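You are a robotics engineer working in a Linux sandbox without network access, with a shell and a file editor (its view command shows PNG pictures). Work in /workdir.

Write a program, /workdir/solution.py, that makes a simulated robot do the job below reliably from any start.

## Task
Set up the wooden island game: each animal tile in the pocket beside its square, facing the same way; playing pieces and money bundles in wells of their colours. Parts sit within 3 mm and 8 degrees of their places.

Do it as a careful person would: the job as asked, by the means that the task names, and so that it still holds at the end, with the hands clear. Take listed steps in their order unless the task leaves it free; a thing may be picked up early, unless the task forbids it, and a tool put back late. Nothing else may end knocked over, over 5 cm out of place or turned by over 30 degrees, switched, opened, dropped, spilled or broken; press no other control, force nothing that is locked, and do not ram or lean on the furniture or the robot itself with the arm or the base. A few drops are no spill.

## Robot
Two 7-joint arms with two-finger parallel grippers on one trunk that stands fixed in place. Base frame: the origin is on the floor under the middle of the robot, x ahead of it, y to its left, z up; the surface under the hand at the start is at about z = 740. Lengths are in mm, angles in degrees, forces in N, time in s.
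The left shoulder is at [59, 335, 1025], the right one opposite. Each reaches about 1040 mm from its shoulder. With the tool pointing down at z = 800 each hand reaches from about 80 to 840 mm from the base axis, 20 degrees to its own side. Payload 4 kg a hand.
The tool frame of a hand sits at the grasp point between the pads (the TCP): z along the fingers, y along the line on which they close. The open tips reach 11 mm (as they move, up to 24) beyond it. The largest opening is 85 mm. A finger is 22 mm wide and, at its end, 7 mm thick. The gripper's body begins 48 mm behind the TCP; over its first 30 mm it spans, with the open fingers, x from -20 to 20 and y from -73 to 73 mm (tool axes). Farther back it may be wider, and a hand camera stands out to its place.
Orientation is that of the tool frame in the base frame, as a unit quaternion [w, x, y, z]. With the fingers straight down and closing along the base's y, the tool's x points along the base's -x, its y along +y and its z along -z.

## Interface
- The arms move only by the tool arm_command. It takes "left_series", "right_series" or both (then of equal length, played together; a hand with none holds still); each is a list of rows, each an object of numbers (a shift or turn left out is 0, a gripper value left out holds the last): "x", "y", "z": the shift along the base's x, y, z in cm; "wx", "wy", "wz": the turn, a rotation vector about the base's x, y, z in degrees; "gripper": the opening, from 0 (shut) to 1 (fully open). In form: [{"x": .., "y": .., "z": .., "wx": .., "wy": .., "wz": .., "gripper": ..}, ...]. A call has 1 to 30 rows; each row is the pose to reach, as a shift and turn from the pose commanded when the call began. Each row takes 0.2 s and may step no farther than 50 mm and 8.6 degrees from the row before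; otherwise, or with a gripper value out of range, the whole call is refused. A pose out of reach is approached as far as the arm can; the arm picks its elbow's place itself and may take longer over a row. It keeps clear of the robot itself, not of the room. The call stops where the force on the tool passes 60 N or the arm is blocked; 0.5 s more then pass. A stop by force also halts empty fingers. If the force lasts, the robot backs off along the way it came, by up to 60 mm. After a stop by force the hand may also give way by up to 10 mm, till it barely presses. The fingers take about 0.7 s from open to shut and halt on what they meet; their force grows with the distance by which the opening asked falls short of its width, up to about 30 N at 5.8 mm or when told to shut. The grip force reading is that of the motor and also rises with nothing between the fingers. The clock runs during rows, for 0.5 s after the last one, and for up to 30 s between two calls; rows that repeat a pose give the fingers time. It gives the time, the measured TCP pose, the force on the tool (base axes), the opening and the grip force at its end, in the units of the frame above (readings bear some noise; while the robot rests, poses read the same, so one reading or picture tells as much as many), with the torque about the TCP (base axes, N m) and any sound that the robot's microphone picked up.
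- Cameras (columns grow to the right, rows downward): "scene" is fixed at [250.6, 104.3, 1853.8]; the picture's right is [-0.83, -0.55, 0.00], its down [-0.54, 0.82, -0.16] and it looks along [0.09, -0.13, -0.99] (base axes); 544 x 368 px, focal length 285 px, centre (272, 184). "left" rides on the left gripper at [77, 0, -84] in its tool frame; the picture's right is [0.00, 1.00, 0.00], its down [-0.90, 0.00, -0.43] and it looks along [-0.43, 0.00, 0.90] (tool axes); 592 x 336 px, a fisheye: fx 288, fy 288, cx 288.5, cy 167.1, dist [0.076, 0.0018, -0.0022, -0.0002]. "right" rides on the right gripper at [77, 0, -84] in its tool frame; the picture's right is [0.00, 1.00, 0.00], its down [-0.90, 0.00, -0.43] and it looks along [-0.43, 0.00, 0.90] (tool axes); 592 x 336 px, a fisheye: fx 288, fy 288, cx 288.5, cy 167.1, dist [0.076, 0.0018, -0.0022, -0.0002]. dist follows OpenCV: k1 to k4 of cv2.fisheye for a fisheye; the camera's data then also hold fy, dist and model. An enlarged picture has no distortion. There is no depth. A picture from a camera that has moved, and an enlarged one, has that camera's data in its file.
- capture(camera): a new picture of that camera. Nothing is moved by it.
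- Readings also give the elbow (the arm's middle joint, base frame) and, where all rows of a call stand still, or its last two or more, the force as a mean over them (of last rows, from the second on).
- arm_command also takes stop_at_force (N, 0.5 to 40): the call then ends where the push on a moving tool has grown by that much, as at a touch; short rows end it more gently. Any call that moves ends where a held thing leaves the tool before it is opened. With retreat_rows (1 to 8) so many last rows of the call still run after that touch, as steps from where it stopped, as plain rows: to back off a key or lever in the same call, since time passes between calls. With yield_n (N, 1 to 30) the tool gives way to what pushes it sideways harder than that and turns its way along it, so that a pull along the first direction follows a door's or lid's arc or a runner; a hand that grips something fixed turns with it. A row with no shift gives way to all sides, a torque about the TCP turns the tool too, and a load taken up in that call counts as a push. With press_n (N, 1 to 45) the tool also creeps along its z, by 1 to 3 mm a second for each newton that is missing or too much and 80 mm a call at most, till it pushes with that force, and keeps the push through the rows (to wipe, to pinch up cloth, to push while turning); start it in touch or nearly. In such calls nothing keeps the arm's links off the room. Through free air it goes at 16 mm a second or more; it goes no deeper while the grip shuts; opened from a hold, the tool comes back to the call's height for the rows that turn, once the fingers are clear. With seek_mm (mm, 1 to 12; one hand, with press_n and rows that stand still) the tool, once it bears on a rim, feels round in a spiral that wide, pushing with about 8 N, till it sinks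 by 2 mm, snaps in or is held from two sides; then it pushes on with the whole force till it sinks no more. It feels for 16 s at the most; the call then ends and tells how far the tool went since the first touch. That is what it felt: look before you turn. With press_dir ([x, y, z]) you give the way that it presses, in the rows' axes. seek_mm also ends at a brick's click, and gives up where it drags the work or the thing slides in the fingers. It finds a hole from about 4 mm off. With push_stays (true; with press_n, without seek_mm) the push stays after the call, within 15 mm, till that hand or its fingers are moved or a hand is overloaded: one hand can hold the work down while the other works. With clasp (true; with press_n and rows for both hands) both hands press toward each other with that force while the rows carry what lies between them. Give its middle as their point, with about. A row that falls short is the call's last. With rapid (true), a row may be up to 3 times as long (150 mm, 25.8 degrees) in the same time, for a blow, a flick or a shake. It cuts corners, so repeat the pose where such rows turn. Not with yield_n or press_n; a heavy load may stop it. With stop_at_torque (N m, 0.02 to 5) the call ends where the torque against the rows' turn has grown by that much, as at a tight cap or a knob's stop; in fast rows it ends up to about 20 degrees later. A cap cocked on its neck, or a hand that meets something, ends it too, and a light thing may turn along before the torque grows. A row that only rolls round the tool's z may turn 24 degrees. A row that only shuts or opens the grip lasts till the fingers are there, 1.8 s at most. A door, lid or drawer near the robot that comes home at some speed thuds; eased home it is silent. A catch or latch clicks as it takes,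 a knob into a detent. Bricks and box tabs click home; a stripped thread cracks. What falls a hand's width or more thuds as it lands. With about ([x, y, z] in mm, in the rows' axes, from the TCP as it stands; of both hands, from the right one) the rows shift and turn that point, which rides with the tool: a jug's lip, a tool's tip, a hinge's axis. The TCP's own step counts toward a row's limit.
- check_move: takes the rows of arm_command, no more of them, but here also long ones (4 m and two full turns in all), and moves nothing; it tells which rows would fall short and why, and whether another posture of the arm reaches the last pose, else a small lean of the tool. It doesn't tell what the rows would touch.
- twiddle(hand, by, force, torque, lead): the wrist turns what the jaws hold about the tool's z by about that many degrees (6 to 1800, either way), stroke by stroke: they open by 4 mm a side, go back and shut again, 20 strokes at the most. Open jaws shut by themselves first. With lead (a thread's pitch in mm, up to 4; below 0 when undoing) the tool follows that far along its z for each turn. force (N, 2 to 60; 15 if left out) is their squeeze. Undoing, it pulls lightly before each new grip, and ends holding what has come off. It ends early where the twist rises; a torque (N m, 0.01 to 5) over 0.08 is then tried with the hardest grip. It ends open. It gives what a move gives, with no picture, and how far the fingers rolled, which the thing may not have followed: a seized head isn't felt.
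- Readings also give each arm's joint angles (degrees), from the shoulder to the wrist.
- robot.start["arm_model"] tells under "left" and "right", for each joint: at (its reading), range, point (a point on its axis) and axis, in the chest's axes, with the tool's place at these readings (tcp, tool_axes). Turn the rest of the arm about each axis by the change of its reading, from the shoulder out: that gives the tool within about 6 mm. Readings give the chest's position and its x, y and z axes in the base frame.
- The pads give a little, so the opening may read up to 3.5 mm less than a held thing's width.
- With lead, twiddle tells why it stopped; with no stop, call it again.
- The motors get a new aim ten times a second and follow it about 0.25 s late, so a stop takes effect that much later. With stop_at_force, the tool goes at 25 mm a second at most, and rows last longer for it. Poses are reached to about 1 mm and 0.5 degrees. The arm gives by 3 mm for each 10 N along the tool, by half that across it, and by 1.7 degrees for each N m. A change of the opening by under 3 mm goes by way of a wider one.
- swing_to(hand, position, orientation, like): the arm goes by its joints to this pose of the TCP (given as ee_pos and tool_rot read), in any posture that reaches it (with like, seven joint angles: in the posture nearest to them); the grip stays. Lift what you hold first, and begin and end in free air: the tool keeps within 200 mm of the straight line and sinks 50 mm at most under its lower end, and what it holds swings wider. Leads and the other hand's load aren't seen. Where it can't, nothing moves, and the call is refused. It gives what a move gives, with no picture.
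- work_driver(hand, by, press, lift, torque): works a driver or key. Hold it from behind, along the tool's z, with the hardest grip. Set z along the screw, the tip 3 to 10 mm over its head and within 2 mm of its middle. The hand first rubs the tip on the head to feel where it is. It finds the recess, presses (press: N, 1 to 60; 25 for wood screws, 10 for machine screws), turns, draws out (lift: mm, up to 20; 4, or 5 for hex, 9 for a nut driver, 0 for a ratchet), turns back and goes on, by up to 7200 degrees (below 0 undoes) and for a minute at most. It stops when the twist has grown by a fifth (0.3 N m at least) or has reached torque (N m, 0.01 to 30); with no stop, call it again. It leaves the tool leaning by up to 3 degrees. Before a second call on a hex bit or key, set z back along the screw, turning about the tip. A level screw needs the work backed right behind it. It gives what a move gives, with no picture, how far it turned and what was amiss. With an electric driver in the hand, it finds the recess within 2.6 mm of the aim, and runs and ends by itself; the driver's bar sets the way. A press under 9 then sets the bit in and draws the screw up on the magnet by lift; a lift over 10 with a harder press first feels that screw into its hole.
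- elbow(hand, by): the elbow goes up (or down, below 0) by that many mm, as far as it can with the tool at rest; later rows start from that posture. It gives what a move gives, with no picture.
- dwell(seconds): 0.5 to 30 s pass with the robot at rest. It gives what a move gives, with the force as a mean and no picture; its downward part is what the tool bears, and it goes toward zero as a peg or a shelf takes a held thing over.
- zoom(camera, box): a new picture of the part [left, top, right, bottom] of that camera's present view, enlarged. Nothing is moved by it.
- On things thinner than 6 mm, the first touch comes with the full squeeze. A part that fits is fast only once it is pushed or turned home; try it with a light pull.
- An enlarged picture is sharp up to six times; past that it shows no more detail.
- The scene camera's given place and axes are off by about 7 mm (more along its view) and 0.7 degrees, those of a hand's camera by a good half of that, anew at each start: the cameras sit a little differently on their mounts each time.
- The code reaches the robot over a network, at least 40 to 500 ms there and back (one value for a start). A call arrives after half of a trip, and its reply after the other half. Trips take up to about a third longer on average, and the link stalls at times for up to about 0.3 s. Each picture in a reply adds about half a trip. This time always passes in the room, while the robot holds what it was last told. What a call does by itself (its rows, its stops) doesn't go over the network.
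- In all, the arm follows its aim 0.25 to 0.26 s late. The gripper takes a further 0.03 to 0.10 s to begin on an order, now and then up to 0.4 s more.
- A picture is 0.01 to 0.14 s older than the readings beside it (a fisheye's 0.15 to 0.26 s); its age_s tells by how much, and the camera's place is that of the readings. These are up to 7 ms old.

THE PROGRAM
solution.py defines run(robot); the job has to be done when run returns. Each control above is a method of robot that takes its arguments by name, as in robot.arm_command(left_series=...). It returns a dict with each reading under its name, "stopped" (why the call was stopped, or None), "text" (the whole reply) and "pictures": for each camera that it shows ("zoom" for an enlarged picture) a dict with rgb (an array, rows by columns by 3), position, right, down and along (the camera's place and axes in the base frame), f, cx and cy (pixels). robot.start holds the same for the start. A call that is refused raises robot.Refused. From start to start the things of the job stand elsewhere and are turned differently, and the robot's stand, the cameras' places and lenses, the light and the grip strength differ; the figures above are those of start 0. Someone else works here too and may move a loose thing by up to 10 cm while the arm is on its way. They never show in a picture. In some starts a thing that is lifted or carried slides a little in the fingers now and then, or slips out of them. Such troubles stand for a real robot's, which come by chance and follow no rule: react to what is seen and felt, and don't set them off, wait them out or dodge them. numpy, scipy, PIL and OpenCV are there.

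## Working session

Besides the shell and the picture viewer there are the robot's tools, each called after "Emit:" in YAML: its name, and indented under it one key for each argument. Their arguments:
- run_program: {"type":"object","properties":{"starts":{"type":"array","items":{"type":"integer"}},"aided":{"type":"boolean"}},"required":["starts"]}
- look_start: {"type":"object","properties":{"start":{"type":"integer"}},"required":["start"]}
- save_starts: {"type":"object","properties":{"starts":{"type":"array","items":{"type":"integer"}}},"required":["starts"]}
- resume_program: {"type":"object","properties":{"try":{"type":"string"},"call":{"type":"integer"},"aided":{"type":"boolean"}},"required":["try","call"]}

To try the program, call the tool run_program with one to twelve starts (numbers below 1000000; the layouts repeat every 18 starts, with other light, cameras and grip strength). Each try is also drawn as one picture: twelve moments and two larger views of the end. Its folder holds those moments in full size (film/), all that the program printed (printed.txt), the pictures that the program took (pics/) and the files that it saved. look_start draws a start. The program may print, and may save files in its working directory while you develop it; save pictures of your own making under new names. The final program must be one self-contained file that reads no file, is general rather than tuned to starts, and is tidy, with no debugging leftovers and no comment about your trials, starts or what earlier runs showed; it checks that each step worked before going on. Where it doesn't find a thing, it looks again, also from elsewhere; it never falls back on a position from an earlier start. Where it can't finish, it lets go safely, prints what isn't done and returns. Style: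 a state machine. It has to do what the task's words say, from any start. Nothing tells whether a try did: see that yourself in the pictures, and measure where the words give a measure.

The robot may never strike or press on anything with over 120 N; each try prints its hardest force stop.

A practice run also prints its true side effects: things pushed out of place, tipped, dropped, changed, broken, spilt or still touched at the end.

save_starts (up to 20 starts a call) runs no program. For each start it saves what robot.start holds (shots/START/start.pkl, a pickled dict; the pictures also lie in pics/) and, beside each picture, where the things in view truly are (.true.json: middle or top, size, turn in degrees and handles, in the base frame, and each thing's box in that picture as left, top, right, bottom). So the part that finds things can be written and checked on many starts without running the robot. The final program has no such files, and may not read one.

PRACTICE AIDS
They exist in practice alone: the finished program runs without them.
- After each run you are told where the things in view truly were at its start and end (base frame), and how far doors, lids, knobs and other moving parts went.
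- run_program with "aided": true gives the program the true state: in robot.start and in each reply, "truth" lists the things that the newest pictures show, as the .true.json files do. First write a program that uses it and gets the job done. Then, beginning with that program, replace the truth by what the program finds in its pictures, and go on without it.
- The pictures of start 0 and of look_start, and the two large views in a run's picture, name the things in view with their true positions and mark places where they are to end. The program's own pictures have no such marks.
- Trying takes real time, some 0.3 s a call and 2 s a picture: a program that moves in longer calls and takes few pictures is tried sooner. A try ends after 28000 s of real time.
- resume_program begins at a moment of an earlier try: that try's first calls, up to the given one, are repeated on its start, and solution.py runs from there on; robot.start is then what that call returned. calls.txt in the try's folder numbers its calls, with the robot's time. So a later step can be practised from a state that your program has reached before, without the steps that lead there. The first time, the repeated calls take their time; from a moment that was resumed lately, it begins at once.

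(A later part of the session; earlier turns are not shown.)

```bash
cd /workdir; grep -v "rows\|swing\|boardfit\|found\|view" runs/010_start0/printed.txt | cut -c1-190 | head -230
```

```text
   0.0 SURVEY None try None #0 real 0
  47.6 CALIBRATE None try None #26 real 72
  74.8    cal [1.7 -3.6 4.3 -0.2 -0.1 0.3] (462.9 20.3 755.9 yaw -0.4 tilt 0.0) 0.30
 104.1    cal [0.6 -1.4 1.9 0.1 0.2 0.1] (463.4 19.2 755.5 yaw -0.2 tilt 0.0) 0.23
 104.1    cal [1.7 -3.6 4.3 -0.2 -0.1 0.3] (462.9 20.3 755.9 yaw -0.4 tilt 0.0) 0.30
 104.1    cal [0.6 -1.4 1.9 0.1 0.2 0.1] (463.4 19.2 755.5 yaw -0.2 tilt 0.0) 0.23
 104.1    board (463.2 19.7 755.7 yaw -0.3 tilt 0.0) trays ['(464.0 -294.0 748.7 yaw 0.0 tilt 0.0)', '(464.0 332.0 748.7 yaw 0.0 tilt 0.0)'] bins ['(698.0 -488.0 787.7 yaw 0.0 tilt 0.0)', '(
 104.1 TAKE_STOCK None try None #48 real 144
 104.1    STOCK missing [] bad []
 104.1 APPROACH grey heron tile try 1 #48 real 204
 104.1    plan left head 180 pitch 0 [0.0 -0.0 20.7] w 40.0 gap 53.0 cost 2.4 final 0.9s
 149.6    plan left head 180 pitch 0 [0.0 -0.0 20.7] w 40.0 gap 53.0 cost 1.6 final 0.4s
 149.6 GRIP grey heron tile try 1 #54 real 254
 157.2 CARRY grey heron tile try 1 #58 real 264
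 161.6 ALIGN grey heron tile try 1 #60 real 272
 162.6    track grey heron tile (463.7 -166.1 777.9 yaw 90.0 tilt 0.3) [0.1 -0.2 -0.7 0.1 -0.2 0.1] 0.79 0.85 err [0.7 -0.1 -0.1]
 162.6 INSERT grey heron tile try 1 #62 real 276
 166.8    IN grey heron tile [-0.6 0.7 0.4 -0.1 0.1 -0.1]
 166.8 RELEASE grey heron tile try 1 #64 real 284
 169.0 INSPECT grey heron tile try 1 #66 real 287
 171.4    SEATED grey heron tile err [1.4 0.5 0.2]
 171.4 APPROACH blue whale tile try 1 #69 real 292
 171.4    plan right head 0 pitch 0 [0.0 0.0 20.7] w 40.0 gap 53.0 cost 2.2 final 0.3s
 188.4    plan right head 0 pitch 0 [0.0 0.0 20.7] w 40.0 gap 53.0 cost 1.4 final 0.5s
 188.4 GRIP blue whale tile try 1 #75 real 317
 196.5 CARRY blue whale tile try 1 #79 real 326
 199.5 ALIGN blue whale tile try 1 #81 real 333
 200.6    track blue whale tile (340.6 76.3 777.6 yaw -1.1 tilt 0.0) [-0.5 -0.7 -0.3 0.0 0.1 -0.5] 0.86 0.83 err [0.6 -0.7 -0.4]
 200.6 INSERT blue whale tile try 1 #83 real 338
 204.7    IN blue whale tile [0.7 0.6 0.2 -0.1 -0.0 -0.1]
 204.7 RELEASE blue whale tile try 1 #85 real 345
 206.8 INSPECT blue whale tile try 1 #87 real 348
 209.3    SEATED blue whale tile err [-0.5 -0.9 0.2]
 209.3 APPROACH green turtle tile try 1 #90 real 354
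 209.3    plan right head 0 pitch 0 [0.0 0.0 20.7] w 40.0 gap 53.0 cost 1.5 final 0.5s
 216.8    plan right head 0 pitch 0 [0.0 0.0 20.7] w 40.0 gap 53.0 cost 0.7 final 0.4s
 216.8 GRIP green turtle tile try 1 #95 real 367
 222.7 CARRY green turtle tile try 1 #98 real 374
 225.8 ALIGN green turtle tile try 1 #100 real 380
 226.9    track green turtle tile (337.8 10.9 780.6 yaw -0.1 tilt 0.5) [-0.1 -0.5 -0.8 -0.5 0.1 -0.1] 0.85 0.84 err [0.8 -0.1 -0.4]
 226.9 INSERT green turtle tile try 1 #102 real 384
 230.7    IN green turtle tile [-0.2 0.2 0.3 0.2 -0.0 0.1]
 230.7 RELEASE green turtle tile try 1 #104 real 390
 232.9 INSPECT green turtle tile try 1 #106 real 394
 235.3    SEATED green turtle tile err [0.4 -0.8 0.2]
 235.3 APPROACH purple squid tile try 1 #109 real 399
 235.3    plan right head 90 pitch 0 [-0.0 0.0 18.3] w 54.0 gap 67.0 cost 1.7 final 0.4s
 246.4    plan right head 90 pitch 0 [-0.0 0.0 18.3] w 54.0 gap 67.0 cost 0.9 final 0.4s
 246.4 GRIP purple squid tile try 1 #114 real 417
 254.4 CARRY purple squid tile try 1 #118 real 427
 258.4 ALIGN purple squid tile try 1 #120 real 434
 259.4    track purple squid tile (336.5 134.6 777.4 yaw 0.2 tilt 0.3) [0.2 -1.0 -0.2 -0.0 -0.2 0.6] 0.81 0.73 err [0.5 -0.4 -0.6]
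 259.4 INSERT purple squid tile try 1 #122 real 439
 263.6    IN purple squid tile [0.0 -0.4 0.5 -0.0 0.2 -0.1]
 263.6 RELEASE purple squid tile try 1 #124 real 446
 265.7 INSPECT purple squid tile try 1 #126 real 449
 268.4    SEATED purple squid tile err [0.0 -0.5 0.2]
 268.4 APPROACH black hen tile try 1 #129 real 454
 268.4    plan right head 180 pitch 0 [0.0 -0.0 20.7] w 40.0 gap 53.0 cost 1.9 final 0.6s
 278.6    plan right head 180 pitch 0 [0.0 -0.0 20.7] w 40.0 gap 53.0 cost 1.2 final 0.7s
 278.6 GRIP black hen tile try 1 #134 real 471
 287.6 CARRY black hen tile try 1 #138 real 482
 293.7 ALIGN black hen tile try 1 #140 real 493
 294.7    track black hen tile (463.2 201.5 777.6 yaw -90.3 tilt 0.1) [1.4 0.1 -0.8 -0.1 -0.2 -0.0] 0.88 0.73 err [0.2 -0.5 -0.4]
 294.7 INSERT black hen tile try 1 #142 real 499
 300.6    MISS black hen tile [-0.6 0.3 17.5 0.0 0.1 -0.2]
 300.6 ALIGN black hen tile try 1 #145 real 508
 301.7    track black hen tile (463.5 205.1 774.6 yaw -90.3 tilt 0.1) [0.2 -0.1 -1.0 0.1 -0.0 -0.0] 0.87 0.70 err [-0.5 0.1 -0.4]
 301.7 INSERT black hen tile try 1 #147 real 513
 307.0    IN black hen tile [0.1 -0.1 0.7 0.1 0.1 0.0]
 307.0 RELEASE black hen tile try 1 #149 real 522
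 309.1 INSPECT black hen tile try 1 #151 real 525
 311.7    SEATED black hen tile err [0.3 0.4 0.2]
 311.7 APPROACH orange carp tile try 1 #154 real 530
 311.7    plan left head 0 pitch 0 [0.0 0.0 20.7] w 40.0 gap 53.0 cost 1.5 final 0.8s
 324.5    plan left head 0 pitch 0 [0.0 0.0 20.7] w 40.0 gap 53.0 cost 0.7 final 0.7s
 324.5 GRIP orange carp tile try 1 #160 real 550
 331.7 CARRY orange carp tile try 1 #163 real 559
 335.4 ALIGN orange carp tile try 1 #165 real 565
 336.4    track orange carp tile (339.1 -50.1 777.3 yaw -0.2 tilt 0.1) [0.3 0.6 -0.4 -0.0 0.1 -0.1] 0.80 0.83 err [0.1 0.9 0.3]
 336.4 INSERT orange carp tile try 1 #167 real 569
 341.1    MISS orange carp tile [1.0 0.1 15.3 -0.2 -0.0 0.2]
 341.1 ALIGN orange carp tile try 1 #170 real 576
 342.1    track orange carp tile (338.9 -49.7 773.5 yaw -0.2 tilt 0.1) [-0.3 -0.4 0.2 0.0 0.0 -0.0] 0.80 0.85 err [-0.1 0.3 0.5]
 342.1 INSERT orange carp tile try 1 #172 real 580
 346.2    IN orange carp tile [-0.3 -0.5 0.4 -0.2 0.0 0.2]
 346.2 RELEASE orange carp tile try 1 #174 real 586
 348.4 INSPECT orange carp tile try 1 #176 real 589
 350.8    SEATED orange carp tile err [1.3 1.1 0.2]
 350.8 APPROACH teal starfish tile try 1 #179 real 592
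 350.8    plan left head 180 pitch 0 [0.0 -0.0 20.7] w 40.0 gap 53.0 cost 2.0 final 0.9s
 362.8    plan left head 180 pitch 0 [0.0 -0.0 20.7] w 40.0 gap 53.0 cost 1.9 final 0.7s
 362.8 GRIP teal starfish tile try 1 #184 real 610
 370.8 CARRY teal starfish tile try 1 #188 real 620
 375.6 ALIGN teal starfish tile try 1 #190 real 629
 376.6    track teal starfish tile (586.9 -98.5 778.8 yaw 179.4 tilt 0.2) [-0.2 -0.4 -0.5 -0.0 -0.2 -0.3] 0.82 0.83 err [0.9 0.5 0.8]
 376.6 INSERT teal starfish tile try 1 #192 real 633
 381.2    MISS teal starfish tile [-0.1 2.3 17.1 0.2 -0.1 -0.2]
 381.2 ALIGN teal starfish tile try 1 #195 real 641
 382.2    track teal starfish tile (588.0 -98.0 775.1 yaw 179.4 tilt 0.3) [0.4 -0.2 -0.1 0.1 0.2 0.0] 0.83 0.83 err [0.0 1.0 0.1]
 382.2 INSERT teal starfish tile try 1 #197 real 646
 386.1    IN teal starfish tile [0.5 -0.1 0.3 0.3 0.1 -0.1]
 386.1 RELEASE teal starfish tile try 1 #199 real 652
 388.3 INSPECT teal starfish tile try 1 #201 real 656
 390.7    SEATED teal starfish tile err [1.4 -0.1 0.2]
 390.7 APPROACH beige crab tile try 1 #204 real 661
 390.7    plan left head 90 pitch 0 [-0.0 0.0 18.3] w 54.0 gap 67.0 cost 2.3 final 0.5s
 398.9    plan left head 90 pitch 0 [-0.0 0.0 18.3] w 54.0 gap 67.0 cost 1.5 final 0.4s
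 398.9 GRIP beige crab tile try 1 #209 real 676
 407.2 CARRY beige crab tile try 1 #213 real 686
 413.7 ALIGN beige crab tile try 1 #215 real 698
 414.8    track beige crab tile (590.2 27.3 777.5 yaw 179.4 tilt 0.2) [-0.2 -0.2 -0.1 -0.2 0.1 -0.4] 0.93 0.72 err [0.2 0.3 0.5]
 414.8 INSERT beige crab tile try 1 #217 real 704
 420.3    IN beige crab tile [-0.2 -0.2 0.2 -0.1 0.1 -0.3]
 420.3 RELEASE beige crab tile try 1 #219 real 713
 422.4 INSPECT beige crab tile try 1 #221 real 715
 424.9    SEATED beige crab tile err [0.5 -0.2 0.2]
 424.9 APPROACH brown snail tile try 1 #224 real 722
 424.9    plan left head 90 pitch 0 [-0.0 0.0 18.3] w 54.0 gap 67.0 cost 1.6 final 0.4s
 434.6    plan left head 90 pitch 0 [-0.0 0.0 18.3] w 54.0 gap 67.0 cost 0.8 final 0.3s
 434.6 GRIP brown snail tile try 1 #229 real 736
 441.9 CARRY brown snail tile try 1 #233 real 741
 445.7 ALIGN brown snail tile try 1 #235 real 746
 446.8    track brown snail tile (588.7 88.6 778.9 yaw 178.7 tilt 0.4) [-0.3 0.4 -0.2 0.3 0.2 -0.7] 0.87 0.79 err [0.7 -0.4 -0.1]
 446.8 INSERT brown snail tile try 1 #237 real 749
 451.8    IN brown snail tile [-0.1 -0.1 0.4 -0.1 -0.0 -0.1]
 451.8 RELEASE brown snail tile try 1 #239 real 755
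 454.0 INSPECT brown snail tile try 1 #241 real 757
 456.4    SEATED brown snail tile err [0.1 0.3 0.2]
 456.4 APPROACH pink moth tile try 1 #244 real 762
 456.4    plan left head 0 pitch 0 [0.0 0.0 20.7] w 40.0 gap 53.0 cost 1.9 final 0.6s
 468.9    plan left head 0 pitch 0 [0.0 0.0 20.7] w 40.0 gap 53.0 cost 1.1 final 0.6s
 468.9 GRIP pink moth tile try 1 #249 real 781
 475.7 CARRY pink moth tile try 1 #252 real 789
 479.5 ALIGN pink moth tile try 1 #254 real 796
 480.6    track pink moth tile (337.5 200.6 781.3 yaw -1.3 tilt 0.3) [0.2 0.3 -0.5 -0.1 0.0 -1.0] 0.94 0.86 err [0.5 0.6 0.3]
 480.6 INSERT pink moth tile try 1 #256 real 800
 484.8    IN pink moth tile [-0.5 -0.1 -0.0 0.1 -0.0 0.0]
 484.8 RELEASE pink moth tile try 1 #258 real 807
 487.0 INSPECT pink moth tile try 1 #260 real 810
 489.4    SEATED pink moth tile err [1.3 0.2 0.2]
 489.4 APPROACH yellow fish tile try 1 #263 real 815
 489.4    plan right head 180 pitch 0 [0.0 -0.0 20.7] w 40.0 gap 53.0 cost 2.0 final 0.7s
 501.6    plan right head 180 pitch 0 [0.0 -0.0 20.7] w 40.0 gap 53.0 cost 1.2 final 0.7s
 501.6 GRIP yellow fish tile try 1 #269 real 837
 510.9 CARRY yellow fish tile try 1 #273 real 847
 515.4 ALIGN yellow fish tile try 1 #275 real 855
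 516.5    track yellow fish tile (587.7 -160.3 778.6 yaw 179.9 tilt 0.1) [-0.8 0.5 -0.4 -0.1 -0.2 0.1] 0.79 0.84 err [0.7 -0.3 -0.4]
 516.5 INSERT yellow fish tile try 1 #277 real 860
 521.5    IN yellow fish tile [-0.4 -0.8 0.1 0.1 -0.1 -0.0]
 521.5 RELEASE yellow fish tile try 1 #279 real 869
 523.6 INSPECT yellow fish tile try 1 #281 real 873
 526.1    SEATED yellow fish tile err [0.4 -1.7 0.2]
 526.1 APPROACH red beetle tile try 1 #284 real 878
 526.1    plan right head 270 pitch 0 [0.0 0.0 18.3] w 54.0 gap 67.0 cost 2.2 final 0.8s
 534.3    plan right head 270 pitch 0 [0.0 0.0 18.3] w 54.0 gap 67.0 cost 1.4 final 0.6s
 534.3 GRIP red beetle tile try 1 #289 real 893
 542.4 CARRY red beetle tile try 1 #293 real 903
 548.4 ALIGN red beetle tile try 1 #295 real 915
 549.5    track red beetle tile (589.1 -35.3 778.9 yaw 179.8 tilt 0.3) [-0.1 0.8 -0.2 -0.0 0.4 0.0] 0.90 0.72 err [0.1 -0.3 -0.1]
 549.5 INSERT red beetle tile try 1 #297 real 922
 555.8    MISS red beetle tile [0.4 -0.5 16.1 -0.0 0.3 -0.1]
 555.8 ALIGN red beetle tile try 1 #300 real 933
 556.9    track red beetle tile (588.2 -34.1 773.2 yaw 179.8 tilt 0.5) [-0.2 0.4 -0.7 -0.1 0.2 0.1] 0.90 0.79 err [0.2 -0.1 -0.8]
 556.9 INSERT red beetle tile try 1 #302 real 939
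 562.3    IN red beetle tile [0.1 -0.5 0.2 0.1 0.0 0.1]
 562.3 RELEASE red beetle tile try 1 #304 real 949
 564.5 INSPECT red beetle tile try 1 #306 real 952
 566.9    SEATED red beetle tile err [0.5 -0.5 0.2]
 566.9 APPROACH red playing piece try 1 #309 real 958
 566.9    plan right head -30 pitch 0 [0.0 0.0 7.9] w 18.0 gap 31.0 cost 2.2 final 1.2s
 577.2    plan right head -30 pitch 0 [0.0 0.0 7.9] w 18.0 gap 31.0 cost 1.4 final 0.8s
 577.2 GRIP red playing piece try 1 #314 real 978
 587.9 CARRY red playing piece try 1 #317 real 991
 591.8 ALIGN red playing piece try 1 #319 real 998
 592.9    track red playing piece (376.2 -118.9 792.6 yaw 0.3 tilt 2.6) [0.3 -0.5 0.5 1.5 2.1 0.3] 0.86 0.31 err [1.2 -0.9 0.6]
 592.9 INSERT red playing piece try 1 #321 real 1002
 596.7    IN red playing piece [0.1 1.0 1.7 0.1 0.0 -0.1]
 596.7 RELEASE red playing piece try 1 #323 real 1009
 599.3 INSPECT red playing piece try 1 #325 real 1012
 601.8    SEATED red playing piece err [0.4 -0.6 0.2]
 601.8 APPROACH green playing piece try 1 #328 real 1018
 601.8    plan left head -60 pitch 15 [-1.3 2.3 9.9] w 18.0 gap 31.0 cost 3.1 final 0.8s
 615.1    plan left head -60 pitch 15 [-1.3 2.3 9.9] w 18.0 gap 31.0 cost 2.3 final 0.6s
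 615.1 GRIP green playing piece try 1 #334 real 1042
 626.1 CARRY green playing piece try 1 #338 real 1055
 630.4 ALIGN green playing piece try 1 #340 real 1063
 631.5    track green playing piece (333.8 -123.6 790.8 yaw -0.2 tilt 6.3) [-1.1 -0.5 0.3 -2.2 5.9 -0.1] 0.67 0.45 err [-1.2 0.4 -1.2]
 631.5 INSERT green playing piece try 1 #342 real 1068
 637.3    MISS green playing piece [1.2 -0.7 14.9 0.2 -0.1 0.0]
 637.3 ALIGN green playing piece try 1 #345 real 1078
 638.4    track green playing piece (336.2 -119.1 786.9 yaw -0.9 tilt 10.8) [0.7 2.1 -0.0 10.4 -1.9 -0.6] 0.74 0.32 err [-0.8 1.9 -0.1]
 638.4 INSERT green playing piece try 1 #347 real 1082
 644.2    MISS green playing piece [-0.5 -0.0 15.5 -0.1 -0.0 -0.0]
 644.2 ALIGN green playing piece try 1 #350 real 1092
 645.2    track green playing piece (334.7 -122.8 787.7 yaw -0.9 tilt 7.9) [0.9 -2.2 -0.1 -6.8 -3.8 -0.4] 0.77 0.29 err [0.7 0.2 0.7]
 645.2 INSERT green playing piece try 1 #352 real 1097
 649.6    IN green playing piece [0.2 0.1 1.4 -0.1 -0.3 -0.1]
 649.6 RELEASE green playing piece try 1 #354 real 1104
 652.6 INSPECT green playing piece try 1 #356 real 1108
 655.0    SEATED green playing piece err [-0.5 0.4 0.2]
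 655.0 APPROACH blue playing piece try 1 #359 real 1112
 655.0    plan left head 270 pitch 0 [0.0 0.0 7.9] w 18.0 gap 31.0 cost 1.9 final 1.2s
 664.8    plan left head -60 pitch 0 [0.0 0.0 7.9] w 18.0 gap 31.0 cost 1.1 final 0.9s
 664.8 GRIP blue playing piece try 1 #364 real 1126
 676.1 CARRY blue playing piece try 1 #367 real 1133
 681.0 ALIGN blue playing piece try 1 #369 real 1138
 682.0    track blue playing piece NONE
 682.0 INSERT blue playing piece try 1 #371 real 1142
 686.4    IN blue playing piece [-0.1 -0.0 0.3 -0.2 -0.0 -0.0]
 686.4 RELEASE blue playing piece try 1 #373 real 1150
 689.0 INSPECT blue playing piece try 1 #375 real 1154
 691.4    SEATED blue playing piece err [0.5 0.3 0.2]
 691.4 APPROACH yellow playing piece try 1 #378 real 1160
 691.4    plan left head 30 pitch 15 [-2.3 -1.3 9.9] w 18.0 gap 31.0 cost 3.1 final 1.3s
 699.8    plan left head 30 pitch 15 [-2.3 -1.3 9.9] w 18.0 gap 31.0 cost 2.3 final 0.7s
 699.8 GRIP yellow playing piece try 1 #383 real 1176
 709.1 CARRY yellow playing piece try 1 #387 real 1187
 714.2 ALIGN yellow playing piece try 1 #389 real 1197
 715.3    track yellow playing piece (377.7 -167.1 792.5 yaw -1.1 tilt 9.2) [-1.3 -1.2 0.1 -4.9 7.6 -0.3] 0.80 0.30 err [-1.3 -1.1 -0.5]
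 715.3 INSERT yellow playing piece try 1 #391 real 1202
 720.6    MISS yellow playing piece [-0.4 0.3 15.8 0.2 0.2 0.2]
 720.6 ALIGN yellow playing piece try 1 #394 real 1212
 721.7    track yellow playing piece (377.8 -163.8 787.9 yaw -0.6 tilt 1.4) [-0.1 0.7 -0.0 0.7 0.9 -0.0] 0.86 0.32 err [-1.2 -0.8 -0.1]
 721.7 INSERT yellow playing piece try 1 #396 real 1216
 726.5    MISS yellow playing piece [0.5 -1.1 16.9 0.0 -0.0 0.1]
 726.5 ALIGN yellow playing piece try 1 #399 real 1226
 727.6    track yellow playing piece (378.4 -165.7 788.8 yaw -0.5 tilt 0.3) [-0.1 -0.0 -0.0 -0.3 -0.1 -0.0] 0.84 0.30 err [-1.6 -0.7 0.8]
 727.6 INSERT yellow playing piece try 1 #401 real 1230
 732.3    MISS yellow playing piece [-0.8 -0.2 16.9 -0.2 0.0 0.0]
```

View /workdir/runs/010_start0/film.png

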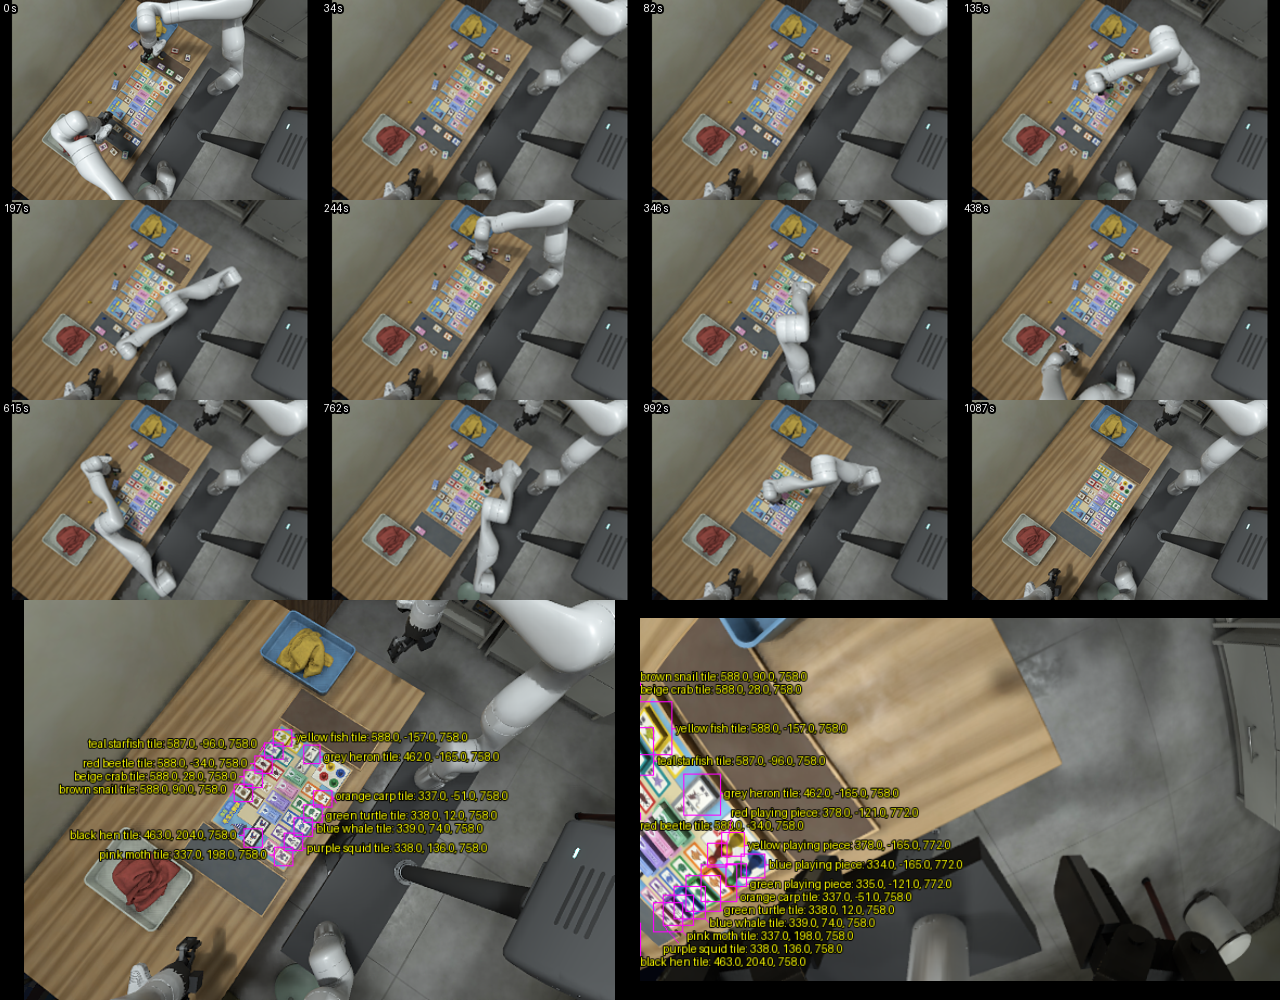

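```bash
cd /workdir; grep -v "rows\|swing\|boardfit\|found\|view\|RELEASE\|INSPECT\|INSERT\|ALIGN\|CARRY" runs/010_start0/printed.txt | cut -c1-160 | awk '$1>732' | head -120
```

```text
 732.3    MISS yellow playing piece [-0.8 -0.2 16.9 -0.2 0.0 0.0]
 733.4    track yellow playing piece (377.4 -165.0 788.9 yaw -0.5 tilt 0.1) [0.2 -0.2 -0.0 0.3 0.0 -0.0] 0.88 0.30 err [-1.6 -1.0 0.9]
 737.9    MISS yellow playing piece [0.1 -0.3 16.5 0.1 -0.0 -0.0]
 739.0    track yellow playing piece (378.2 -164.7 788.6 yaw -0.5 tilt 0.1) [-0.2 0.3 -0.0 -0.1 -0.1 -0.0] 0.82 0.31 err [-1.8 -0.7 0.6]
 743.9    MISS yellow playing piece [1.3 -0.7 15.2 -0.0 -0.1 -0.0]
 744.9    track yellow playing piece (379.6 -165.4 787.6 yaw -0.5 tilt 0.1) [0.2 -0.1 -0.0 0.1 0.2 -0.0] 0.87 0.31 err [-1.4 -0.4 0.6]
 749.8    MISS yellow playing piece [0.8 0.3 16.6 0.1 0.0 -0.0]
 750.9    track yellow playing piece (379.1 -164.7 788.6 yaw -0.5 tilt 0.4) [-0.1 -0.4 -0.0 -0.2 -0.4 -0.0] 0.83 0.31 err [-0.9 -0.7 -0.4]
 755.8    MISS yellow playing piece [0.6 1.5 15.3 -0.1 -0.3 0.0]
 756.9    track yellow playing piece (378.5 -162.8 787.7 yaw -0.4 tilt 0.3) [-0.3 0.4 -0.1 -0.2 0.2 0.0] 0.84 0.30 err [-1.5 -0.8 0.7]
 762.1    MISS yellow playing piece [-0.1 0.9 16.2 0.1 0.0 -0.0]
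 763.1    track yellow playing piece (378.0 -163.6 788.5 yaw -0.5 tilt 0.4) [0.1 -0.1 -0.0 0.2 0.1 0.0] 0.88 0.31 err [-1.0 -0.6 0.5]
 768.2    MISS yellow playing piece [0.9 0.6 15.8 -0.2 -0.1 0.0]
 769.2    track yellow playing piece (379.2 -163.9 787.7 yaw -0.5 tilt 0.4) [0.0 -0.1 -0.0 0.0 -0.2 -0.0] 0.85 0.30 err [-1.8 -0.9 -0.3]
 774.0    MISS yellow playing piece [-2.1 -0.7 16.0 -0.1 -0.3 -0.0]
 774.0 SET_ASIDE yellow playing piece try 1 #439 real 1325
 774.0    plan left head 30 pitch 15 [-2.3 -1.3 9.9] w 18.0 gap 31.0 cost 2.4 RELAY (410.0 -275.0 769.2 yaw -30.0 tilt 0.0) 0.2s
 777.9    track yellow playing piece (411.5 -274.3 789.4 yaw -30.0 tilt 7.6) [1.6 0.7 -0.0 4.2 -6.4 0.1] 0.94 0.26 err [0.5 -0.3 0.4]
 777.9 SET_DOWN yellow playing piece try 1 #443 real 1334
 784.3 APPROACH yellow playing piece try 1.5 #447 real 1343
 784.3    plan right head 120 pitch 15 [1.3 -2.3 9.9] w 18.0 gap 31.0 cost 2.4 final 1.4s
 801.1    plan right head 90 pitch 15 [-0.0 -2.6 9.9] w 18.0 gap 31.0 cost 1.6 final 1.0s
 801.1 GRIP yellow playing piece try 1.5 #453 real 1367
 813.5    track yellow playing piece (377.6 -166.9 792.1 yaw 29.2 tilt 8.7) [0.1 -1.0 0.4 -8.9 0.1 -0.3] 0.78 0.30 err [0.6 -1.9 0.1]
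 818.6    MISS yellow playing piece [0.8 -0.4 16.8 -0.2 0.1 0.1]
 819.7    track yellow playing piece (378.9 -165.6 788.3 yaw 29.2 tilt 0.6) [-0.1 -0.0 -0.0 0.0 0.5 0.0] 0.82 0.31 err [0.9 -1.6 -0.7]
 825.1    MISS yellow playing piece [0.2 -0.1 16.2 -0.2 0.2 0.1]
 826.1    track yellow playing piece (378.4 -165.4 787.6 yaw 29.2 tilt 0.8) [0.1 -0.1 -0.0 -0.4 0.4 -0.0] 0.81 0.31 err [1.4 -1.4 0.6]
 831.1    MISS yellow playing piece [-0.2 -1.1 15.2 0.0 0.1 0.1]
 832.2    track yellow playing piece (378.5 -166.5 786.8 yaw 29.3 tilt 0.3) [0.0 -0.1 -0.0 0.3 -0.1 -0.0] 0.83 0.31 err [0.5 -1.5 -0.2]
 837.5    MISS yellow playing piece [-0.8 0.3 15.6 0.2 0.1 0.0]
 838.6    track yellow playing piece (377.3 -165.3 787.5 yaw 29.3 tilt 1.0) [-0.1 0.2 -0.0 0.2 -1.0 0.0] 0.82 0.30 err [1.3 -1.3 0.5]
 843.2    MISS yellow playing piece [-1.0 0.3 16.4 0.1 -0.2 -0.2]
 844.3    track yellow playing piece (376.3 -164.7 787.6 yaw 28.8 tilt 8.5) [-0.1 1.1 -0.2 8.3 -0.2 -0.3] 0.85 0.27 err [0.3 -0.7 -1.4]
 849.4    IN yellow playing piece [0.1 -0.6 -0.2 0.2 -0.0 -0.2]
 854.4    SEATED yellow playing piece err [0.3 -0.3 0.2]
 854.4 APPROACH green money bundle try 1 #492 real 1474
 854.4    plan right head 90 pitch 0 [-0.0 0.0 12.2] w 72.0 gap 85.0 cost 2.3 final 1.0s
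 867.3    plan right head 90 pitch 0 [-0.0 0.0 12.2] w 72.0 gap 85.0 cost 1.5 final 0.8s
 867.3 GRIP green money bundle try 1 #497 real 1495
 882.8    track green money bundle (464.9 -61.4 780.0 yaw -0.0 tilt 0.4) [0.4 -1.4 0.1 0.0 -0.3 0.3] 0.89 0.70 
 887.6    MISS green money bundle [-0.2 0.7 15.7 -0.1 -0.1 0.1]
 888.6    track green money bundle (463.1 -60.6 774.3 yaw -0.0 tilt 0.3) [-0.1 0.1 -0.7 0.0 -0.2 0.0] 0.88 0.70 
 892.9    IN green money bundle [0.7 0.1 0.4 0.2 0.2 0.2]
 897.9    SEATED green money bundle 
 897.9 APPROACH blue money bundle try 1 #516 real 1550
 897.9    plan left head 270 pitch 0 [0.0 0.0 12.2] w 72.0 gap 85.0 cost 2.5 final 0.6s
 910.1    plan left head 270 pitch 0 [0.0 0.0 12.2] w 72.0 gap 85.0 cost 1.7 final 0.7s
 910.1 GRIP blue money bundle try 1 #522 real 1569
 925.3    track blue money bundle (464.0 102.2 778.7 yaw -0.2 tilt 0.8) [0.4 0.6 -0.2 -1.0 0.0 -0.2] 0.89 0.69 
 929.9    IN blue money bundle [0.4 0.7 -0.5 -0.1 0.0 0.2]
 934.5    SEATED blue money bundle 
 934.5 APPROACH pink money bundle try 1 #537 real 1595
 934.5    plan left head 270 pitch 0 [0.0 0.0 12.2] w 72.0 gap 85.0 cost 1.9 final 0.5s
 942.3    plan left head 270 pitch 0 [0.0 0.0 12.2] w 72.0 gap 85.0 cost 1.1 final 0.5s
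 942.3 GRIP pink money bundle try 1 #542 real 1607
 956.9    track pink money bundle (466.0 -7.9 781.5 yaw -0.3 tilt 0.6) [0.3 0.4 -0.2 -0.2 0.4 0.1] 0.84 0.70 
 960.6    IN pink money bundle [0.0 0.3 1.8 -0.2 0.1 0.1]
 965.4    SEATED pink money bundle 
 965.4 APPROACH purple money bundle try 1 #557 real 1630
 965.4    plan right head 270 pitch 0 [0.0 0.0 12.2] w 72.0 gap 85.0 cost 3.4 final 0.8s
 978.6    plan right head 270 pitch 0 [0.0 0.0 12.2] w 72.0 gap 85.0 cost 2.5 final 0.5s
 978.6 GRIP purple money bundle try 1 #563 real 1645
 991.9    track purple money bundle (465.8 47.3 780.3 yaw -0.1 tilt 0.7) [0.2 0.4 -0.3 -0.7 0.2 0.1] 0.83 0.70 
 996.5    IN purple money bundle [-0.3 0.1 -0.5 -0.0 0.1 0.1]
1001.1    SEATED purple money bundle 
1001.1 REVIEW purple money bundle try 1 #578 real 1675
1008.8    SEATED yellow playing piece err [0.1 -0.9 0.2]
1008.8    SEATED green playing piece err [-0.8 -0.8 0.2]
1008.8    SEATED orange carp tile err [1.5 0.2 0.2]
1008.8    SEATED green money bundle 
1008.8    SEATED red playing piece err [0.2 -0.9 0.2]
1008.8    SEATED grey heron tile err [1.1 -1.2 0.2]
1013.2    SEATED teal starfish tile err [1.2 -1.0 0.2]
1013.2    SEATED yellow fish tile err [-0.0 -2.0 0.2]
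1013.2    SEATED red beetle tile err [0.3 -1.0 0.2]
1025.0    SEATED blue money bundle 
1025.0    SEATED brown snail tile err [-0.3 -0.3 0.2]
1028.9    SEATED purple squid tile err [0.0 0.4 0.2]
1028.9    SEATED black hen tile err [0.5 0.5 0.2]
1036.1    SEATED beige crab tile err [0.3 -0.0 0.2]
1049.3    SEATED blue playing piece err [0.5 -0.5 0.2]
1055.2    SEATED blue whale tile err [-0.0 -0.6 0.2]
1058.7    SEATED green turtle tile err [0.8 -0.7 0.2]
1062.3    SEATED pink money bundle 
1074.3    SEATED pink moth tile err [1.7 -0.1 0.2]
1080.2    SEATED purple money bundle 
1080.2 FINISH purple money bundle try 1 #628 real 1794
1086.9 END done 20 tries {'yellow playing piece': 1.5} real 1801
```

```bash
cd /workdir; grep -v "rows\|swing\|boardfit\|found\|view\|RELEASE\|INSPECT\|INSERT\|ALIGN\|CARRY\|GRIP\|  SEATED" runs/010_start6/printed.txt | cut -c1-150 | head -150
```

```text
   0.0 SURVEY None try None #0 real 0
  49.1 CALIBRATE None try None #26 real 71
  74.9    cal [-1.4 -3.0 -5.4 -0.6 0.1 0.1] (512.6 -29.3 756.3 yaw 0.0 tilt 0.0) 0.24
 105.2    cal [-0.4 0.1 -7.2 -0.0 0.0 0.3] (513.4 -29.9 755.0 yaw -0.4 tilt 0.0) 0.25
 105.2    cal [-1.4 -3.0 -5.4 -0.6 0.1 0.1] (512.6 -29.3 756.3 yaw 0.0 tilt 0.0) 0.24
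 105.2    cal [-0.4 0.1 -7.2 -0.0 0.0 0.3] (513.4 -29.9 755.0 yaw -0.4 tilt 0.0) 0.25
 105.2    board (513.0 -29.6 755.6 yaw -0.2 tilt 0.0) trays ['(514.0 -342.0 748.6 yaw 0.0 tilt 0.0)', '(512.0 284.0 748.6 yaw 0.0 tilt 0.0)'] bins ['(
 105.2 TAKE_STOCK None try None #48 real 140
 105.2    STOCK missing ['blue playing piece'] bad []
 105.2 APPROACH grey heron tile try 1 #48 real 190
 105.2    plan right head 0 pitch 0 [0.0 0.0 20.7] w 40.0 gap 53.0 cost 2.7 final 1.1s
 144.7    plan right head 0 pitch 0 [0.0 0.0 20.7] w 40.0 gap 53.0 cost 1.9 final 0.6s
 159.2    track grey heron tile (512.8 -214.6 776.9 yaw 88.9 tilt 0.3) [-0.6 -0.0 -0.1 -0.1 -0.3 -0.7] 0.80 0.78 err [-0.2 -0.6 -1.1]
 163.2    IN grey heron tile [0.6 0.1 1.2 0.0 -0.2 -0.3]
 168.1 APPROACH green turtle tile try 1 #68 real 272
 168.1    plan right head 0 pitch 0 [0.0 0.0 20.7] w 40.0 gap 53.0 cost 1.8 final 0.5s
 172.7    plan right head 0 pitch 0 [0.0 0.0 20.7] w 40.0 gap 53.0 cost 1.0 final 0.5s
 189.2    track green turtle tile (387.3 -36.6 772.0 yaw -0.1 tilt 0.9) [-0.2 0.1 -5.3 -0.3 0.8 -0.3] 0.77 1.00 err [0.3 0.4 -1.0]
 193.8    IN green turtle tile [0.2 -0.2 0.0 0.0 0.0 0.1]
 198.6 APPROACH black hen tile try 1 #86 real 326
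 198.6    plan right head 90 pitch 0 [-0.0 0.0 18.3] w 54.0 gap 67.0 cost 1.5 final 0.5s
 209.5    plan right head 90 pitch 0 [-0.0 0.0 18.3] w 54.0 gap 67.0 cost 0.7 final 0.6s
 223.7    track black hen tile (515.2 154.9 776.9 yaw -90.6 tilt 0.7) [0.1 0.1 -0.2 -0.4 0.4 -0.4] 0.85 0.73 err [0.2 -0.1 -1.1]
 228.4    IN black hen tile [-0.2 -0.4 0.2 -0.1 0.1 0.2]
 233.3 APPROACH orange carp tile try 1 #105 real 383
 233.3    plan left head 0 pitch 0 [0.0 0.0 20.7] w 40.0 gap 53.0 cost 1.9 final 0.5s
 247.4    plan left head 0 pitch 0 [0.0 0.0 20.7] w 40.0 gap 53.0 cost 1.1 final 0.4s
 262.1    track orange carp tile (387.1 -99.0 777.3 yaw -0.3 tilt 0.1) [-0.2 0.6 -0.3 -0.2 0.1 0.2] 0.85 0.83 err [0.1 1.0 0.3]
 266.2    IN orange carp tile [0.5 0.5 0.4 0.0 0.1 0.1]
 271.2 APPROACH blue whale tile try 1 #126 real 443
 271.2    plan left head 270 pitch 0 [0.0 0.0 18.3] w 54.0 gap 67.0 cost 1.4 final 0.7s
 282.2    plan left head 270 pitch 0 [0.0 0.0 18.3] w 54.0 gap 67.0 cost 0.6 final 0.6s
 294.6    track blue whale tile (388.4 24.9 778.7 yaw -0.4 tilt 0.1) [-0.1 0.3 -0.8 0.1 0.2 -0.0] 0.78 0.85 err [0.4 -0.1 0.7]
 299.1    IN blue whale tile [-0.1 0.2 0.4 -0.0 0.1 0.1]
 304.0 APPROACH teal starfish tile try 1 #145 real 497
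 304.0    plan right head 90 pitch 15 [-0.0 -1.6 20.5] w 54.0 gap 67.0 cost 4.2 final 1.2s
 320.9    plan right head 90 pitch 15 [-0.0 -1.6 20.5] w 54.0 gap 67.0 cost 3.4 final 0.7s
 338.8    track teal starfish tile (638.1 -144.8 777.8 yaw 179.5 tilt 0.5) [-0.7 0.2 0.4 0.4 0.2 -0.5] 0.89 0.93 err [1.1 0.2 -1.2]
 343.4    IN teal starfish tile [-0.3 0.1 -0.2 0.3 -0.1 -0.0]
 348.4 APPROACH purple squid tile try 1 #166 real 567
 348.4    plan right head 90 pitch 0 [-0.0 0.0 18.3] w 54.0 gap 67.0 cost 2.0 final 0.8s
 360.4    plan right head 90 pitch 0 [-0.0 0.0 18.3] w 54.0 gap 67.0 cost 1.2 final 0.8s
 376.1    track purple squid tile (390.3 86.6 778.5 yaw -0.7 tilt 0.2) [-0.0 -0.6 0.1 0.0 -0.1 -0.3] 0.81 0.71 err [0.3 -0.4 -1.5]
 380.7    IN purple squid tile [-0.1 0.4 0.7 0.0 -0.1 -0.2]
 385.7 APPROACH red beetle tile try 1 #185 real 622
 385.7    plan right head 270 pitch 0 [0.0 0.0 18.3] w 54.0 gap 67.0 cost 2.2 final 0.7s
 396.9    plan right head 270 pitch 0 [0.0 0.0 18.3] w 54.0 gap 67.0 cost 1.4 final 0.6s
 404.8    CHECK right hand would fall short: row 14, 15, 16 (row 14: joint 7 at its end (1 is at the shoulder); short by 4.0 mm and 81.0 degrees; anot
 417.8    track red beetle tile (636.5 -85.8 777.1 yaw 179.4 tilt 0.3) [0.0 0.3 -0.5 0.2 0.0 -0.5] 0.89 0.71 err [0.5 0.2 -0.9]
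 422.3    IN red beetle tile [0.4 -0.2 0.3 -0.1 0.1 0.2]
 427.2 APPROACH yellow fish tile try 1 #206 real 694
 427.2    plan right head 180 pitch 0 [0.0 -0.0 20.7] w 40.0 gap 53.0 cost 1.7 final 0.4s
 434.5    plan right head 180 pitch 0 [0.0 -0.0 20.7] w 40.0 gap 53.0 cost 0.9 final 0.4s
 448.0    track yellow fish tile (638.1 -208.9 777.8 yaw 179.7 tilt 0.1) [-0.0 -0.1 0.1 -0.1 0.0 -0.3] 0.84 0.97 err [0.1 0.1 -1.2]
 452.6    IN yellow fish tile [0.6 -0.2 -0.3 -0.1 -0.0 -0.1]
 457.5 APPROACH beige crab tile try 1 #226 real 741
 457.5    plan left head 180 pitch 0 [0.0 -0.0 20.7] w 40.0 gap 53.0 cost 2.0 final 0.5s
 469.4    plan left head 180 pitch 0 [0.0 -0.0 20.7] w 40.0 gap 53.0 cost 1.2 final 0.6s
 483.8    track beige crab tile (638.1 -20.8 778.4 yaw 179.7 tilt 0.4) [0.6 -0.9 -0.4 0.0 -0.2 0.1] 0.93 0.84 err [0.1 1.2 0.4]
 488.7    IN beige crab tile [-0.1 0.1 -1.4 0.1 0.1 0.2]
 493.8 APPROACH pink moth tile try 1 #247 real 790
 493.8    plan left head 270 pitch 0 [0.0 0.0 18.3] w 54.0 gap 67.0 cost 2.0 final 0.6s
 502.5    plan left head 270 pitch 0 [0.0 0.0 18.3] w 54.0 gap 67.0 cost 1.2 final 0.6s
 517.8    track pink moth tile (388.1 149.6 778.9 yaw -0.1 tilt 0.3) [0.1 -0.1 0.2 -0.1 -0.3 -0.2] 0.91 0.72 err [0.1 -0.4 0.9]
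 522.8    MISS pink moth tile [0.2 0.4 16.0 0.2 0.1 -0.3]
 523.9    track pink moth tile (388.1 148.9 773.7 yaw -0.4 tilt 0.2) [-0.0 -0.2 -0.8 0.0 -0.2 -0.0] 0.91 0.71 err [0.1 -0.1 0.7]
 528.1    IN pink moth tile [-0.6 0.1 0.7 0.2 -0.1 -0.3]
 533.2 APPROACH brown snail tile try 1 #272 real 858
 533.2    plan left head 90 pitch 0 [-0.0 0.0 18.3] w 54.0 gap 67.0 cost 1.8 final 0.7s
 541.9    plan left head 90 pitch 0 [-0.0 0.0 18.3] w 54.0 gap 67.0 cost 1.0 final 0.5s
 555.9    STOP #283 arm_command stopped in row 21 (left hand): the held thing left the tool; the commanded pose is now the measured one
 555.9 RECOVER brown snail tile try 1 #283 real 893
 558.1 FIND_AGAIN brown snail tile try 1 #285 real 896
 561.5 APPROACH brown snail tile try 2 #288 real 905
 561.5    plan left head 90 pitch 0 [-0.0 0.0 18.3] w 54.0 gap 67.0 cost 1.4 final 0.7s
 570.7    plan left head 90 pitch 0 [-0.0 0.0 18.3] w 54.0 gap 67.0 cost 1.4 final 0.9s
 584.2    track brown snail tile (638.6 40.7 777.6 yaw 179.9 tilt 0.5) [-0.3 -0.4 -0.1 0.1 -0.3 0.0] 0.85 0.71 err [0.6 -0.3 0.6]
 590.1    IN brown snail tile [-0.2 -0.0 0.2 -0.2 0.2 -0.2]
 595.0 APPROACH yellow playing piece try 1 #308 real 965
 595.0    plan left head -30 pitch 0 [0.0 0.0 7.9] w 18.0 gap 31.0 cost 1.8 final 1.3s
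 604.6    plan left head -60 pitch 0 [0.0 0.0 7.9] w 18.0 gap 31.0 cost 1.0 final 0.9s
 622.8    track yellow playing piece (428.2 -216.0 791.6 yaw -0.6 tilt 9.5) [0.6 -1.6 -0.0 8.9 3.2 -0.7] 0.66 0.28 err [0.2 -1.0 -0.4]
 629.5    MISS yellow playing piece [-0.0 -0.4 15.6 -0.1 -0.0 -0.1]
 630.6    track yellow playing piece (427.9 -213.4 788.5 yaw -1.0 tilt 6.9) [-0.4 1.2 0.0 -6.4 -2.0 -0.2] 0.79 0.29 err [-0.1 0.6 0.5]
 636.9    MISS yellow playing piece [-0.6 -0.3 16.0 0.0 0.0 -0.0]
 638.1    track yellow playing piece (428.6 -216.6 789.0 yaw -1.1 tilt 2.1) [1.4 -1.7 0.1 1.7 1.2 0.1] 0.71 0.27 err [1.6 -1.6 3.0]
 643.6    MISS yellow playing piece [0.1 -0.7 16.2 0.1 0.0 -0.0]
 644.8    track yellow playing piece (427.4 -214.3 788.5 yaw -1.1 tilt 1.0) [-0.7 0.8 -0.0 -0.9 -0.7 0.0] 0.76 0.28 err [0.4 -0.3 1.5]
 649.4    MISS yellow playing piece [0.2 -1.4 16.3 0.1 -0.0 -0.0]
 650.5    track yellow playing piece (429.5 -217.9 788.8 yaw -0.9 tilt 4.7) [1.5 -2.1 0.0 3.8 2.6 0.1] 0.84 0.23 err [1.5 -1.9 4.8]
 656.5    MISS yellow playing piece [-0.6 0.1 15.6 0.2 -0.0 -0.1]
 657.7    track yellow playing piece (426.6 -213.7 787.8 yaw -1.1 tilt 0.7) [-0.5 0.4 0.0 -0.6 -0.6 0.0] 0.88 0.23 err [0.6 -1.7 3.8]
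 663.9    MISS yellow playing piece [-0.8 -1.0 15.7 -0.1 0.1 0.1]
 665.1    track yellow playing piece (427.4 -215.2 788.3 yaw -1.0 tilt 0.2) [0.3 0.3 -0.0 -0.1 0.0 0.0] 0.86 0.25 err [1.4 -1.2 3.3]
 670.3    MISS yellow playing piece [0.7 0.6 16.0 -0.2 0.1 -0.0]
 671.5    track yellow playing piece (428.8 -213.9 788.3 yaw -1.0 tilt 0.6) [-0.0 -0.3 -0.0 0.7 -0.3 -0.0] 0.84 0.24 err [0.8 -0.9 3.3]
 676.2    MISS yellow playing piece [0.4 0.4 16.2 0.3 0.0 -0.0]
 677.3    track yellow playing piece (427.5 -212.6 788.6 yaw -1.0 tilt 1.8) [-0.7 1.5 0.0 -2.1 -0.2 -0.0] 0.86 0.25 err [0.5 0.4 1.6]
 682.0    IN yellow playing piece [-0.4 -0.7 1.4 -0.1 0.1 0.1]
 687.5 APPROACH blue playing piece try 1 #368 real 1130
 687.5    plan left head 0 pitch 15 [-2.6 0.0 9.9] w 18.0 gap 31.0 cost 3.0 final 0.8s
 695.0    plan left head 0 pitch 15 [-2.6 0.0 9.9] w 18.0 gap 31.0 cost 2.2 final 0.9s
 712.0    track blue playing piece NONE
 716.6    IN blue playing piece [-0.6 -0.2 0.3 0.0 0.0 -0.0]
 722.0 APPROACH green playing piece try 1 #387 real 1187
 722.0    plan NONE 0.1s
 722.0 FIND_AGAIN green playing piece try 4 #387 real 1187
 734.5 APPROACH red playing piece try 1 #393 real 1208
 734.5    plan right head 120 pitch 0 [-0.0 -0.0 7.9] w 18.0 gap 31.0 cost 2.2 final 0.8s
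 747.1    plan right head 90 pitch 0 [-0.0 0.0 7.9] w 18.0 gap 31.0 cost 1.4 final 0.5s
 763.5    track red playing piece (429.5 -168.4 792.0 yaw -1.0 tilt 9.4) [1.9 1.4 0.5 -5.7 7.5 -0.6] 0.59 0.35 err [1.5 1.6 -0.0]
 769.2    MISS red playing piece [-0.9 0.5 15.9 -0.0 0.0 0.2]
 770.4    track red playing piece (425.9 -167.6 787.0 yaw -0.0 tilt 9.9) [-1.0 2.9 -0.2 -8.6 -4.8 0.1] 0.67 0.30 err [0.9 4.4 0.0]
 776.0    MISS red playing piece [0.0 0.0 16.0 -0.2 -0.2 0.0]
 777.2    track red playing piece (427.3 -172.3 787.2 yaw -0.4 tilt 1.8) [-0.6 -1.1 -0.0 1.3 -1.3 -0.0] 0.76 0.26 err [0.3 2.7 -0.8]
 782.4    MISS red playing piece [-0.4 -0.3 15.9 -0.0 -0.1 0.1]
 783.6    track red playing piece (428.0 -170.3 787.4 yaw -0.1 tilt 2.3) [0.4 1.1 0.0 -2.1 0.7 0.1] 0.73 0.27 err [-0.0 4.7 0.4]
 788.9    MISS red playing piece [0.3 -0.2 15.4 -0.1 0.2 0.1]
 790.1    track red playing piece (427.8 -171.1 786.6 yaw -0.1 tilt 1.5) [-0.2 0.0 -0.0 -1.4 0.3 -0.0] 0.78 0.26 err [0.8 3.9 -0.4]
 795.0    MISS red playing piece [1.1 -0.2 15.6 0.0 0.0 0.0]
 796.1    track red playing piece (429.1 -170.8 787.0 yaw -0.1 tilt 1.3) [0.4 0.4 0.0 -1.2 0.4 -0.0] 0.85 0.27 err [1.1 4.2 -0.0]
 801.2    MISS red playing piece [0.4 -1.2 15.4 -0.1 -0.1 0.1]
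 802.4    track red playing piece (428.0 -173.5 786.9 yaw -0.3 tilt 4.9) [-0.4 -1.4 0.1 4.7 -1.3 -0.3] 0.90 0.25 err [-0.0 3.5 -0.1]
 808.1    MISS red playing piece [0.4 0.2 15.9 -0.0 -0.2 -0.1]
 809.3    track red playing piece (427.0 -169.7 787.2 yaw -0.2 tilt 4.7) [-1.2 1.3 -0.0 -2.2 -4.0 -0.0] 0.73 0.27 err [-1.0 4.3 0.2]
 814.6    MISS red playing piece [0.3 -0.6 16.0 -0.1 0.1 0.0]
 815.7    track red playing piece (429.5 -172.9 787.1 yaw -0.3 tilt 6.0) [1.5 -1.5 0.1 3.4 4.9 -0.1] 0.80 0.25 err [0.5 3.1 -0.9]
 821.6    MISS red playing piece [-0.6 0.3 15.4 0.1 0.0 -0.0]
 822.7    track red playing piece (426.8 -169.8 786.6 yaw -0.3 tilt 2.4) [-0.6 0.9 -0.0 -2.2 -1.3 0.0] 0.76 0.25 err [-0.2 4.2 0.6]
 827.9    MISS red playing piece [0.2 0.2 15.4 -0.1 0.0 0.0]
 827.9 SET_ASIDE red playing piece try 1 #454 real 1385
 827.9    plan right head 90 pitch 0 [-0.0 0.0 7.9] w 18.0 gap 31.0 cost 1.4 RELAY (410.0 -300.0 769.1 yaw 0.0 tilt 0.0) 0.2s
 832.4    track red playing piece (409.6 -300.9 790.3 yaw -0.4 tilt 0.4) [0.4 -0.5 -0.0 0.3 0.4 -0.0] 0.86 0.25 err [0.6 3.1 0.3]
 832.4 SET_DOWN red playing piece try 1 #458 real 1395
 839.1 APPROACH red playing piece try 1.5 #462 real 1406
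 839.1    plan right head 120 pitch 0 [-0.0 -0.0 7.9] w 18.0 gap 31.0 cost 0.7 final 1.0s
 846.5    plan right head 90 pitch 0 [-0.0 0.0 7.9] w 18.0 gap 31.0 cost 0.7 final 0.9s
 862.2    track red playing piece (427.0 -172.0 793.5 yaw -0.4 tilt 1.9) [0.1 0.1 -0.2 -2.0 0.0 0.0] 0.76 0.23 err [0.0 0.0 -0.5]
 866.8    IN red playing piece [0.0 -0.8 1.2 -0.1 0.0 0.0]
 872.1 APPROACH green playing piece try 5 #481 real 1463
 872.1    plan NONE 0.1s
 872.1 FIND_AGAIN green playing piece try 5 #481 real 1463
 879.1 APPROACH purple money bundle try 1 #486 real 1477
 879.1    plan right head 270 pitch 15 [0.0 0.4 14.5] w 72.0 gap 85.0 cost 4.6 final 0.7s
 893.7    plan right head 270 pitch 15 [0.0 0.4 14.5] w 72.0 gap 85.0 cost 3.8 final 0.7s
 908.3    track purple money bundle (515.8 -3.2 780.0 yaw 0.2 tilt 2.3) [0.7 0.0 0.1 1.5 1.6 0.5] 0.87 0.71 
 914.0    MISS purple money bundle [-0.3 0.2 15.9 0.0 -0.0 0.2]
 915.1    track purple money bundle (513.5 -3.0 773.3 yaw -0.5 tilt 0.9) [0.2 -0.0 -1.5 -0.1 -0.9 -0.4] 0.88 0.72 
 918.9    IN purple money bundle [-0.2 0.3 1.8 -0.2 0.0 -0.1]
 924.5 APPROACH green money bundle try 1 #510 real 1553
```

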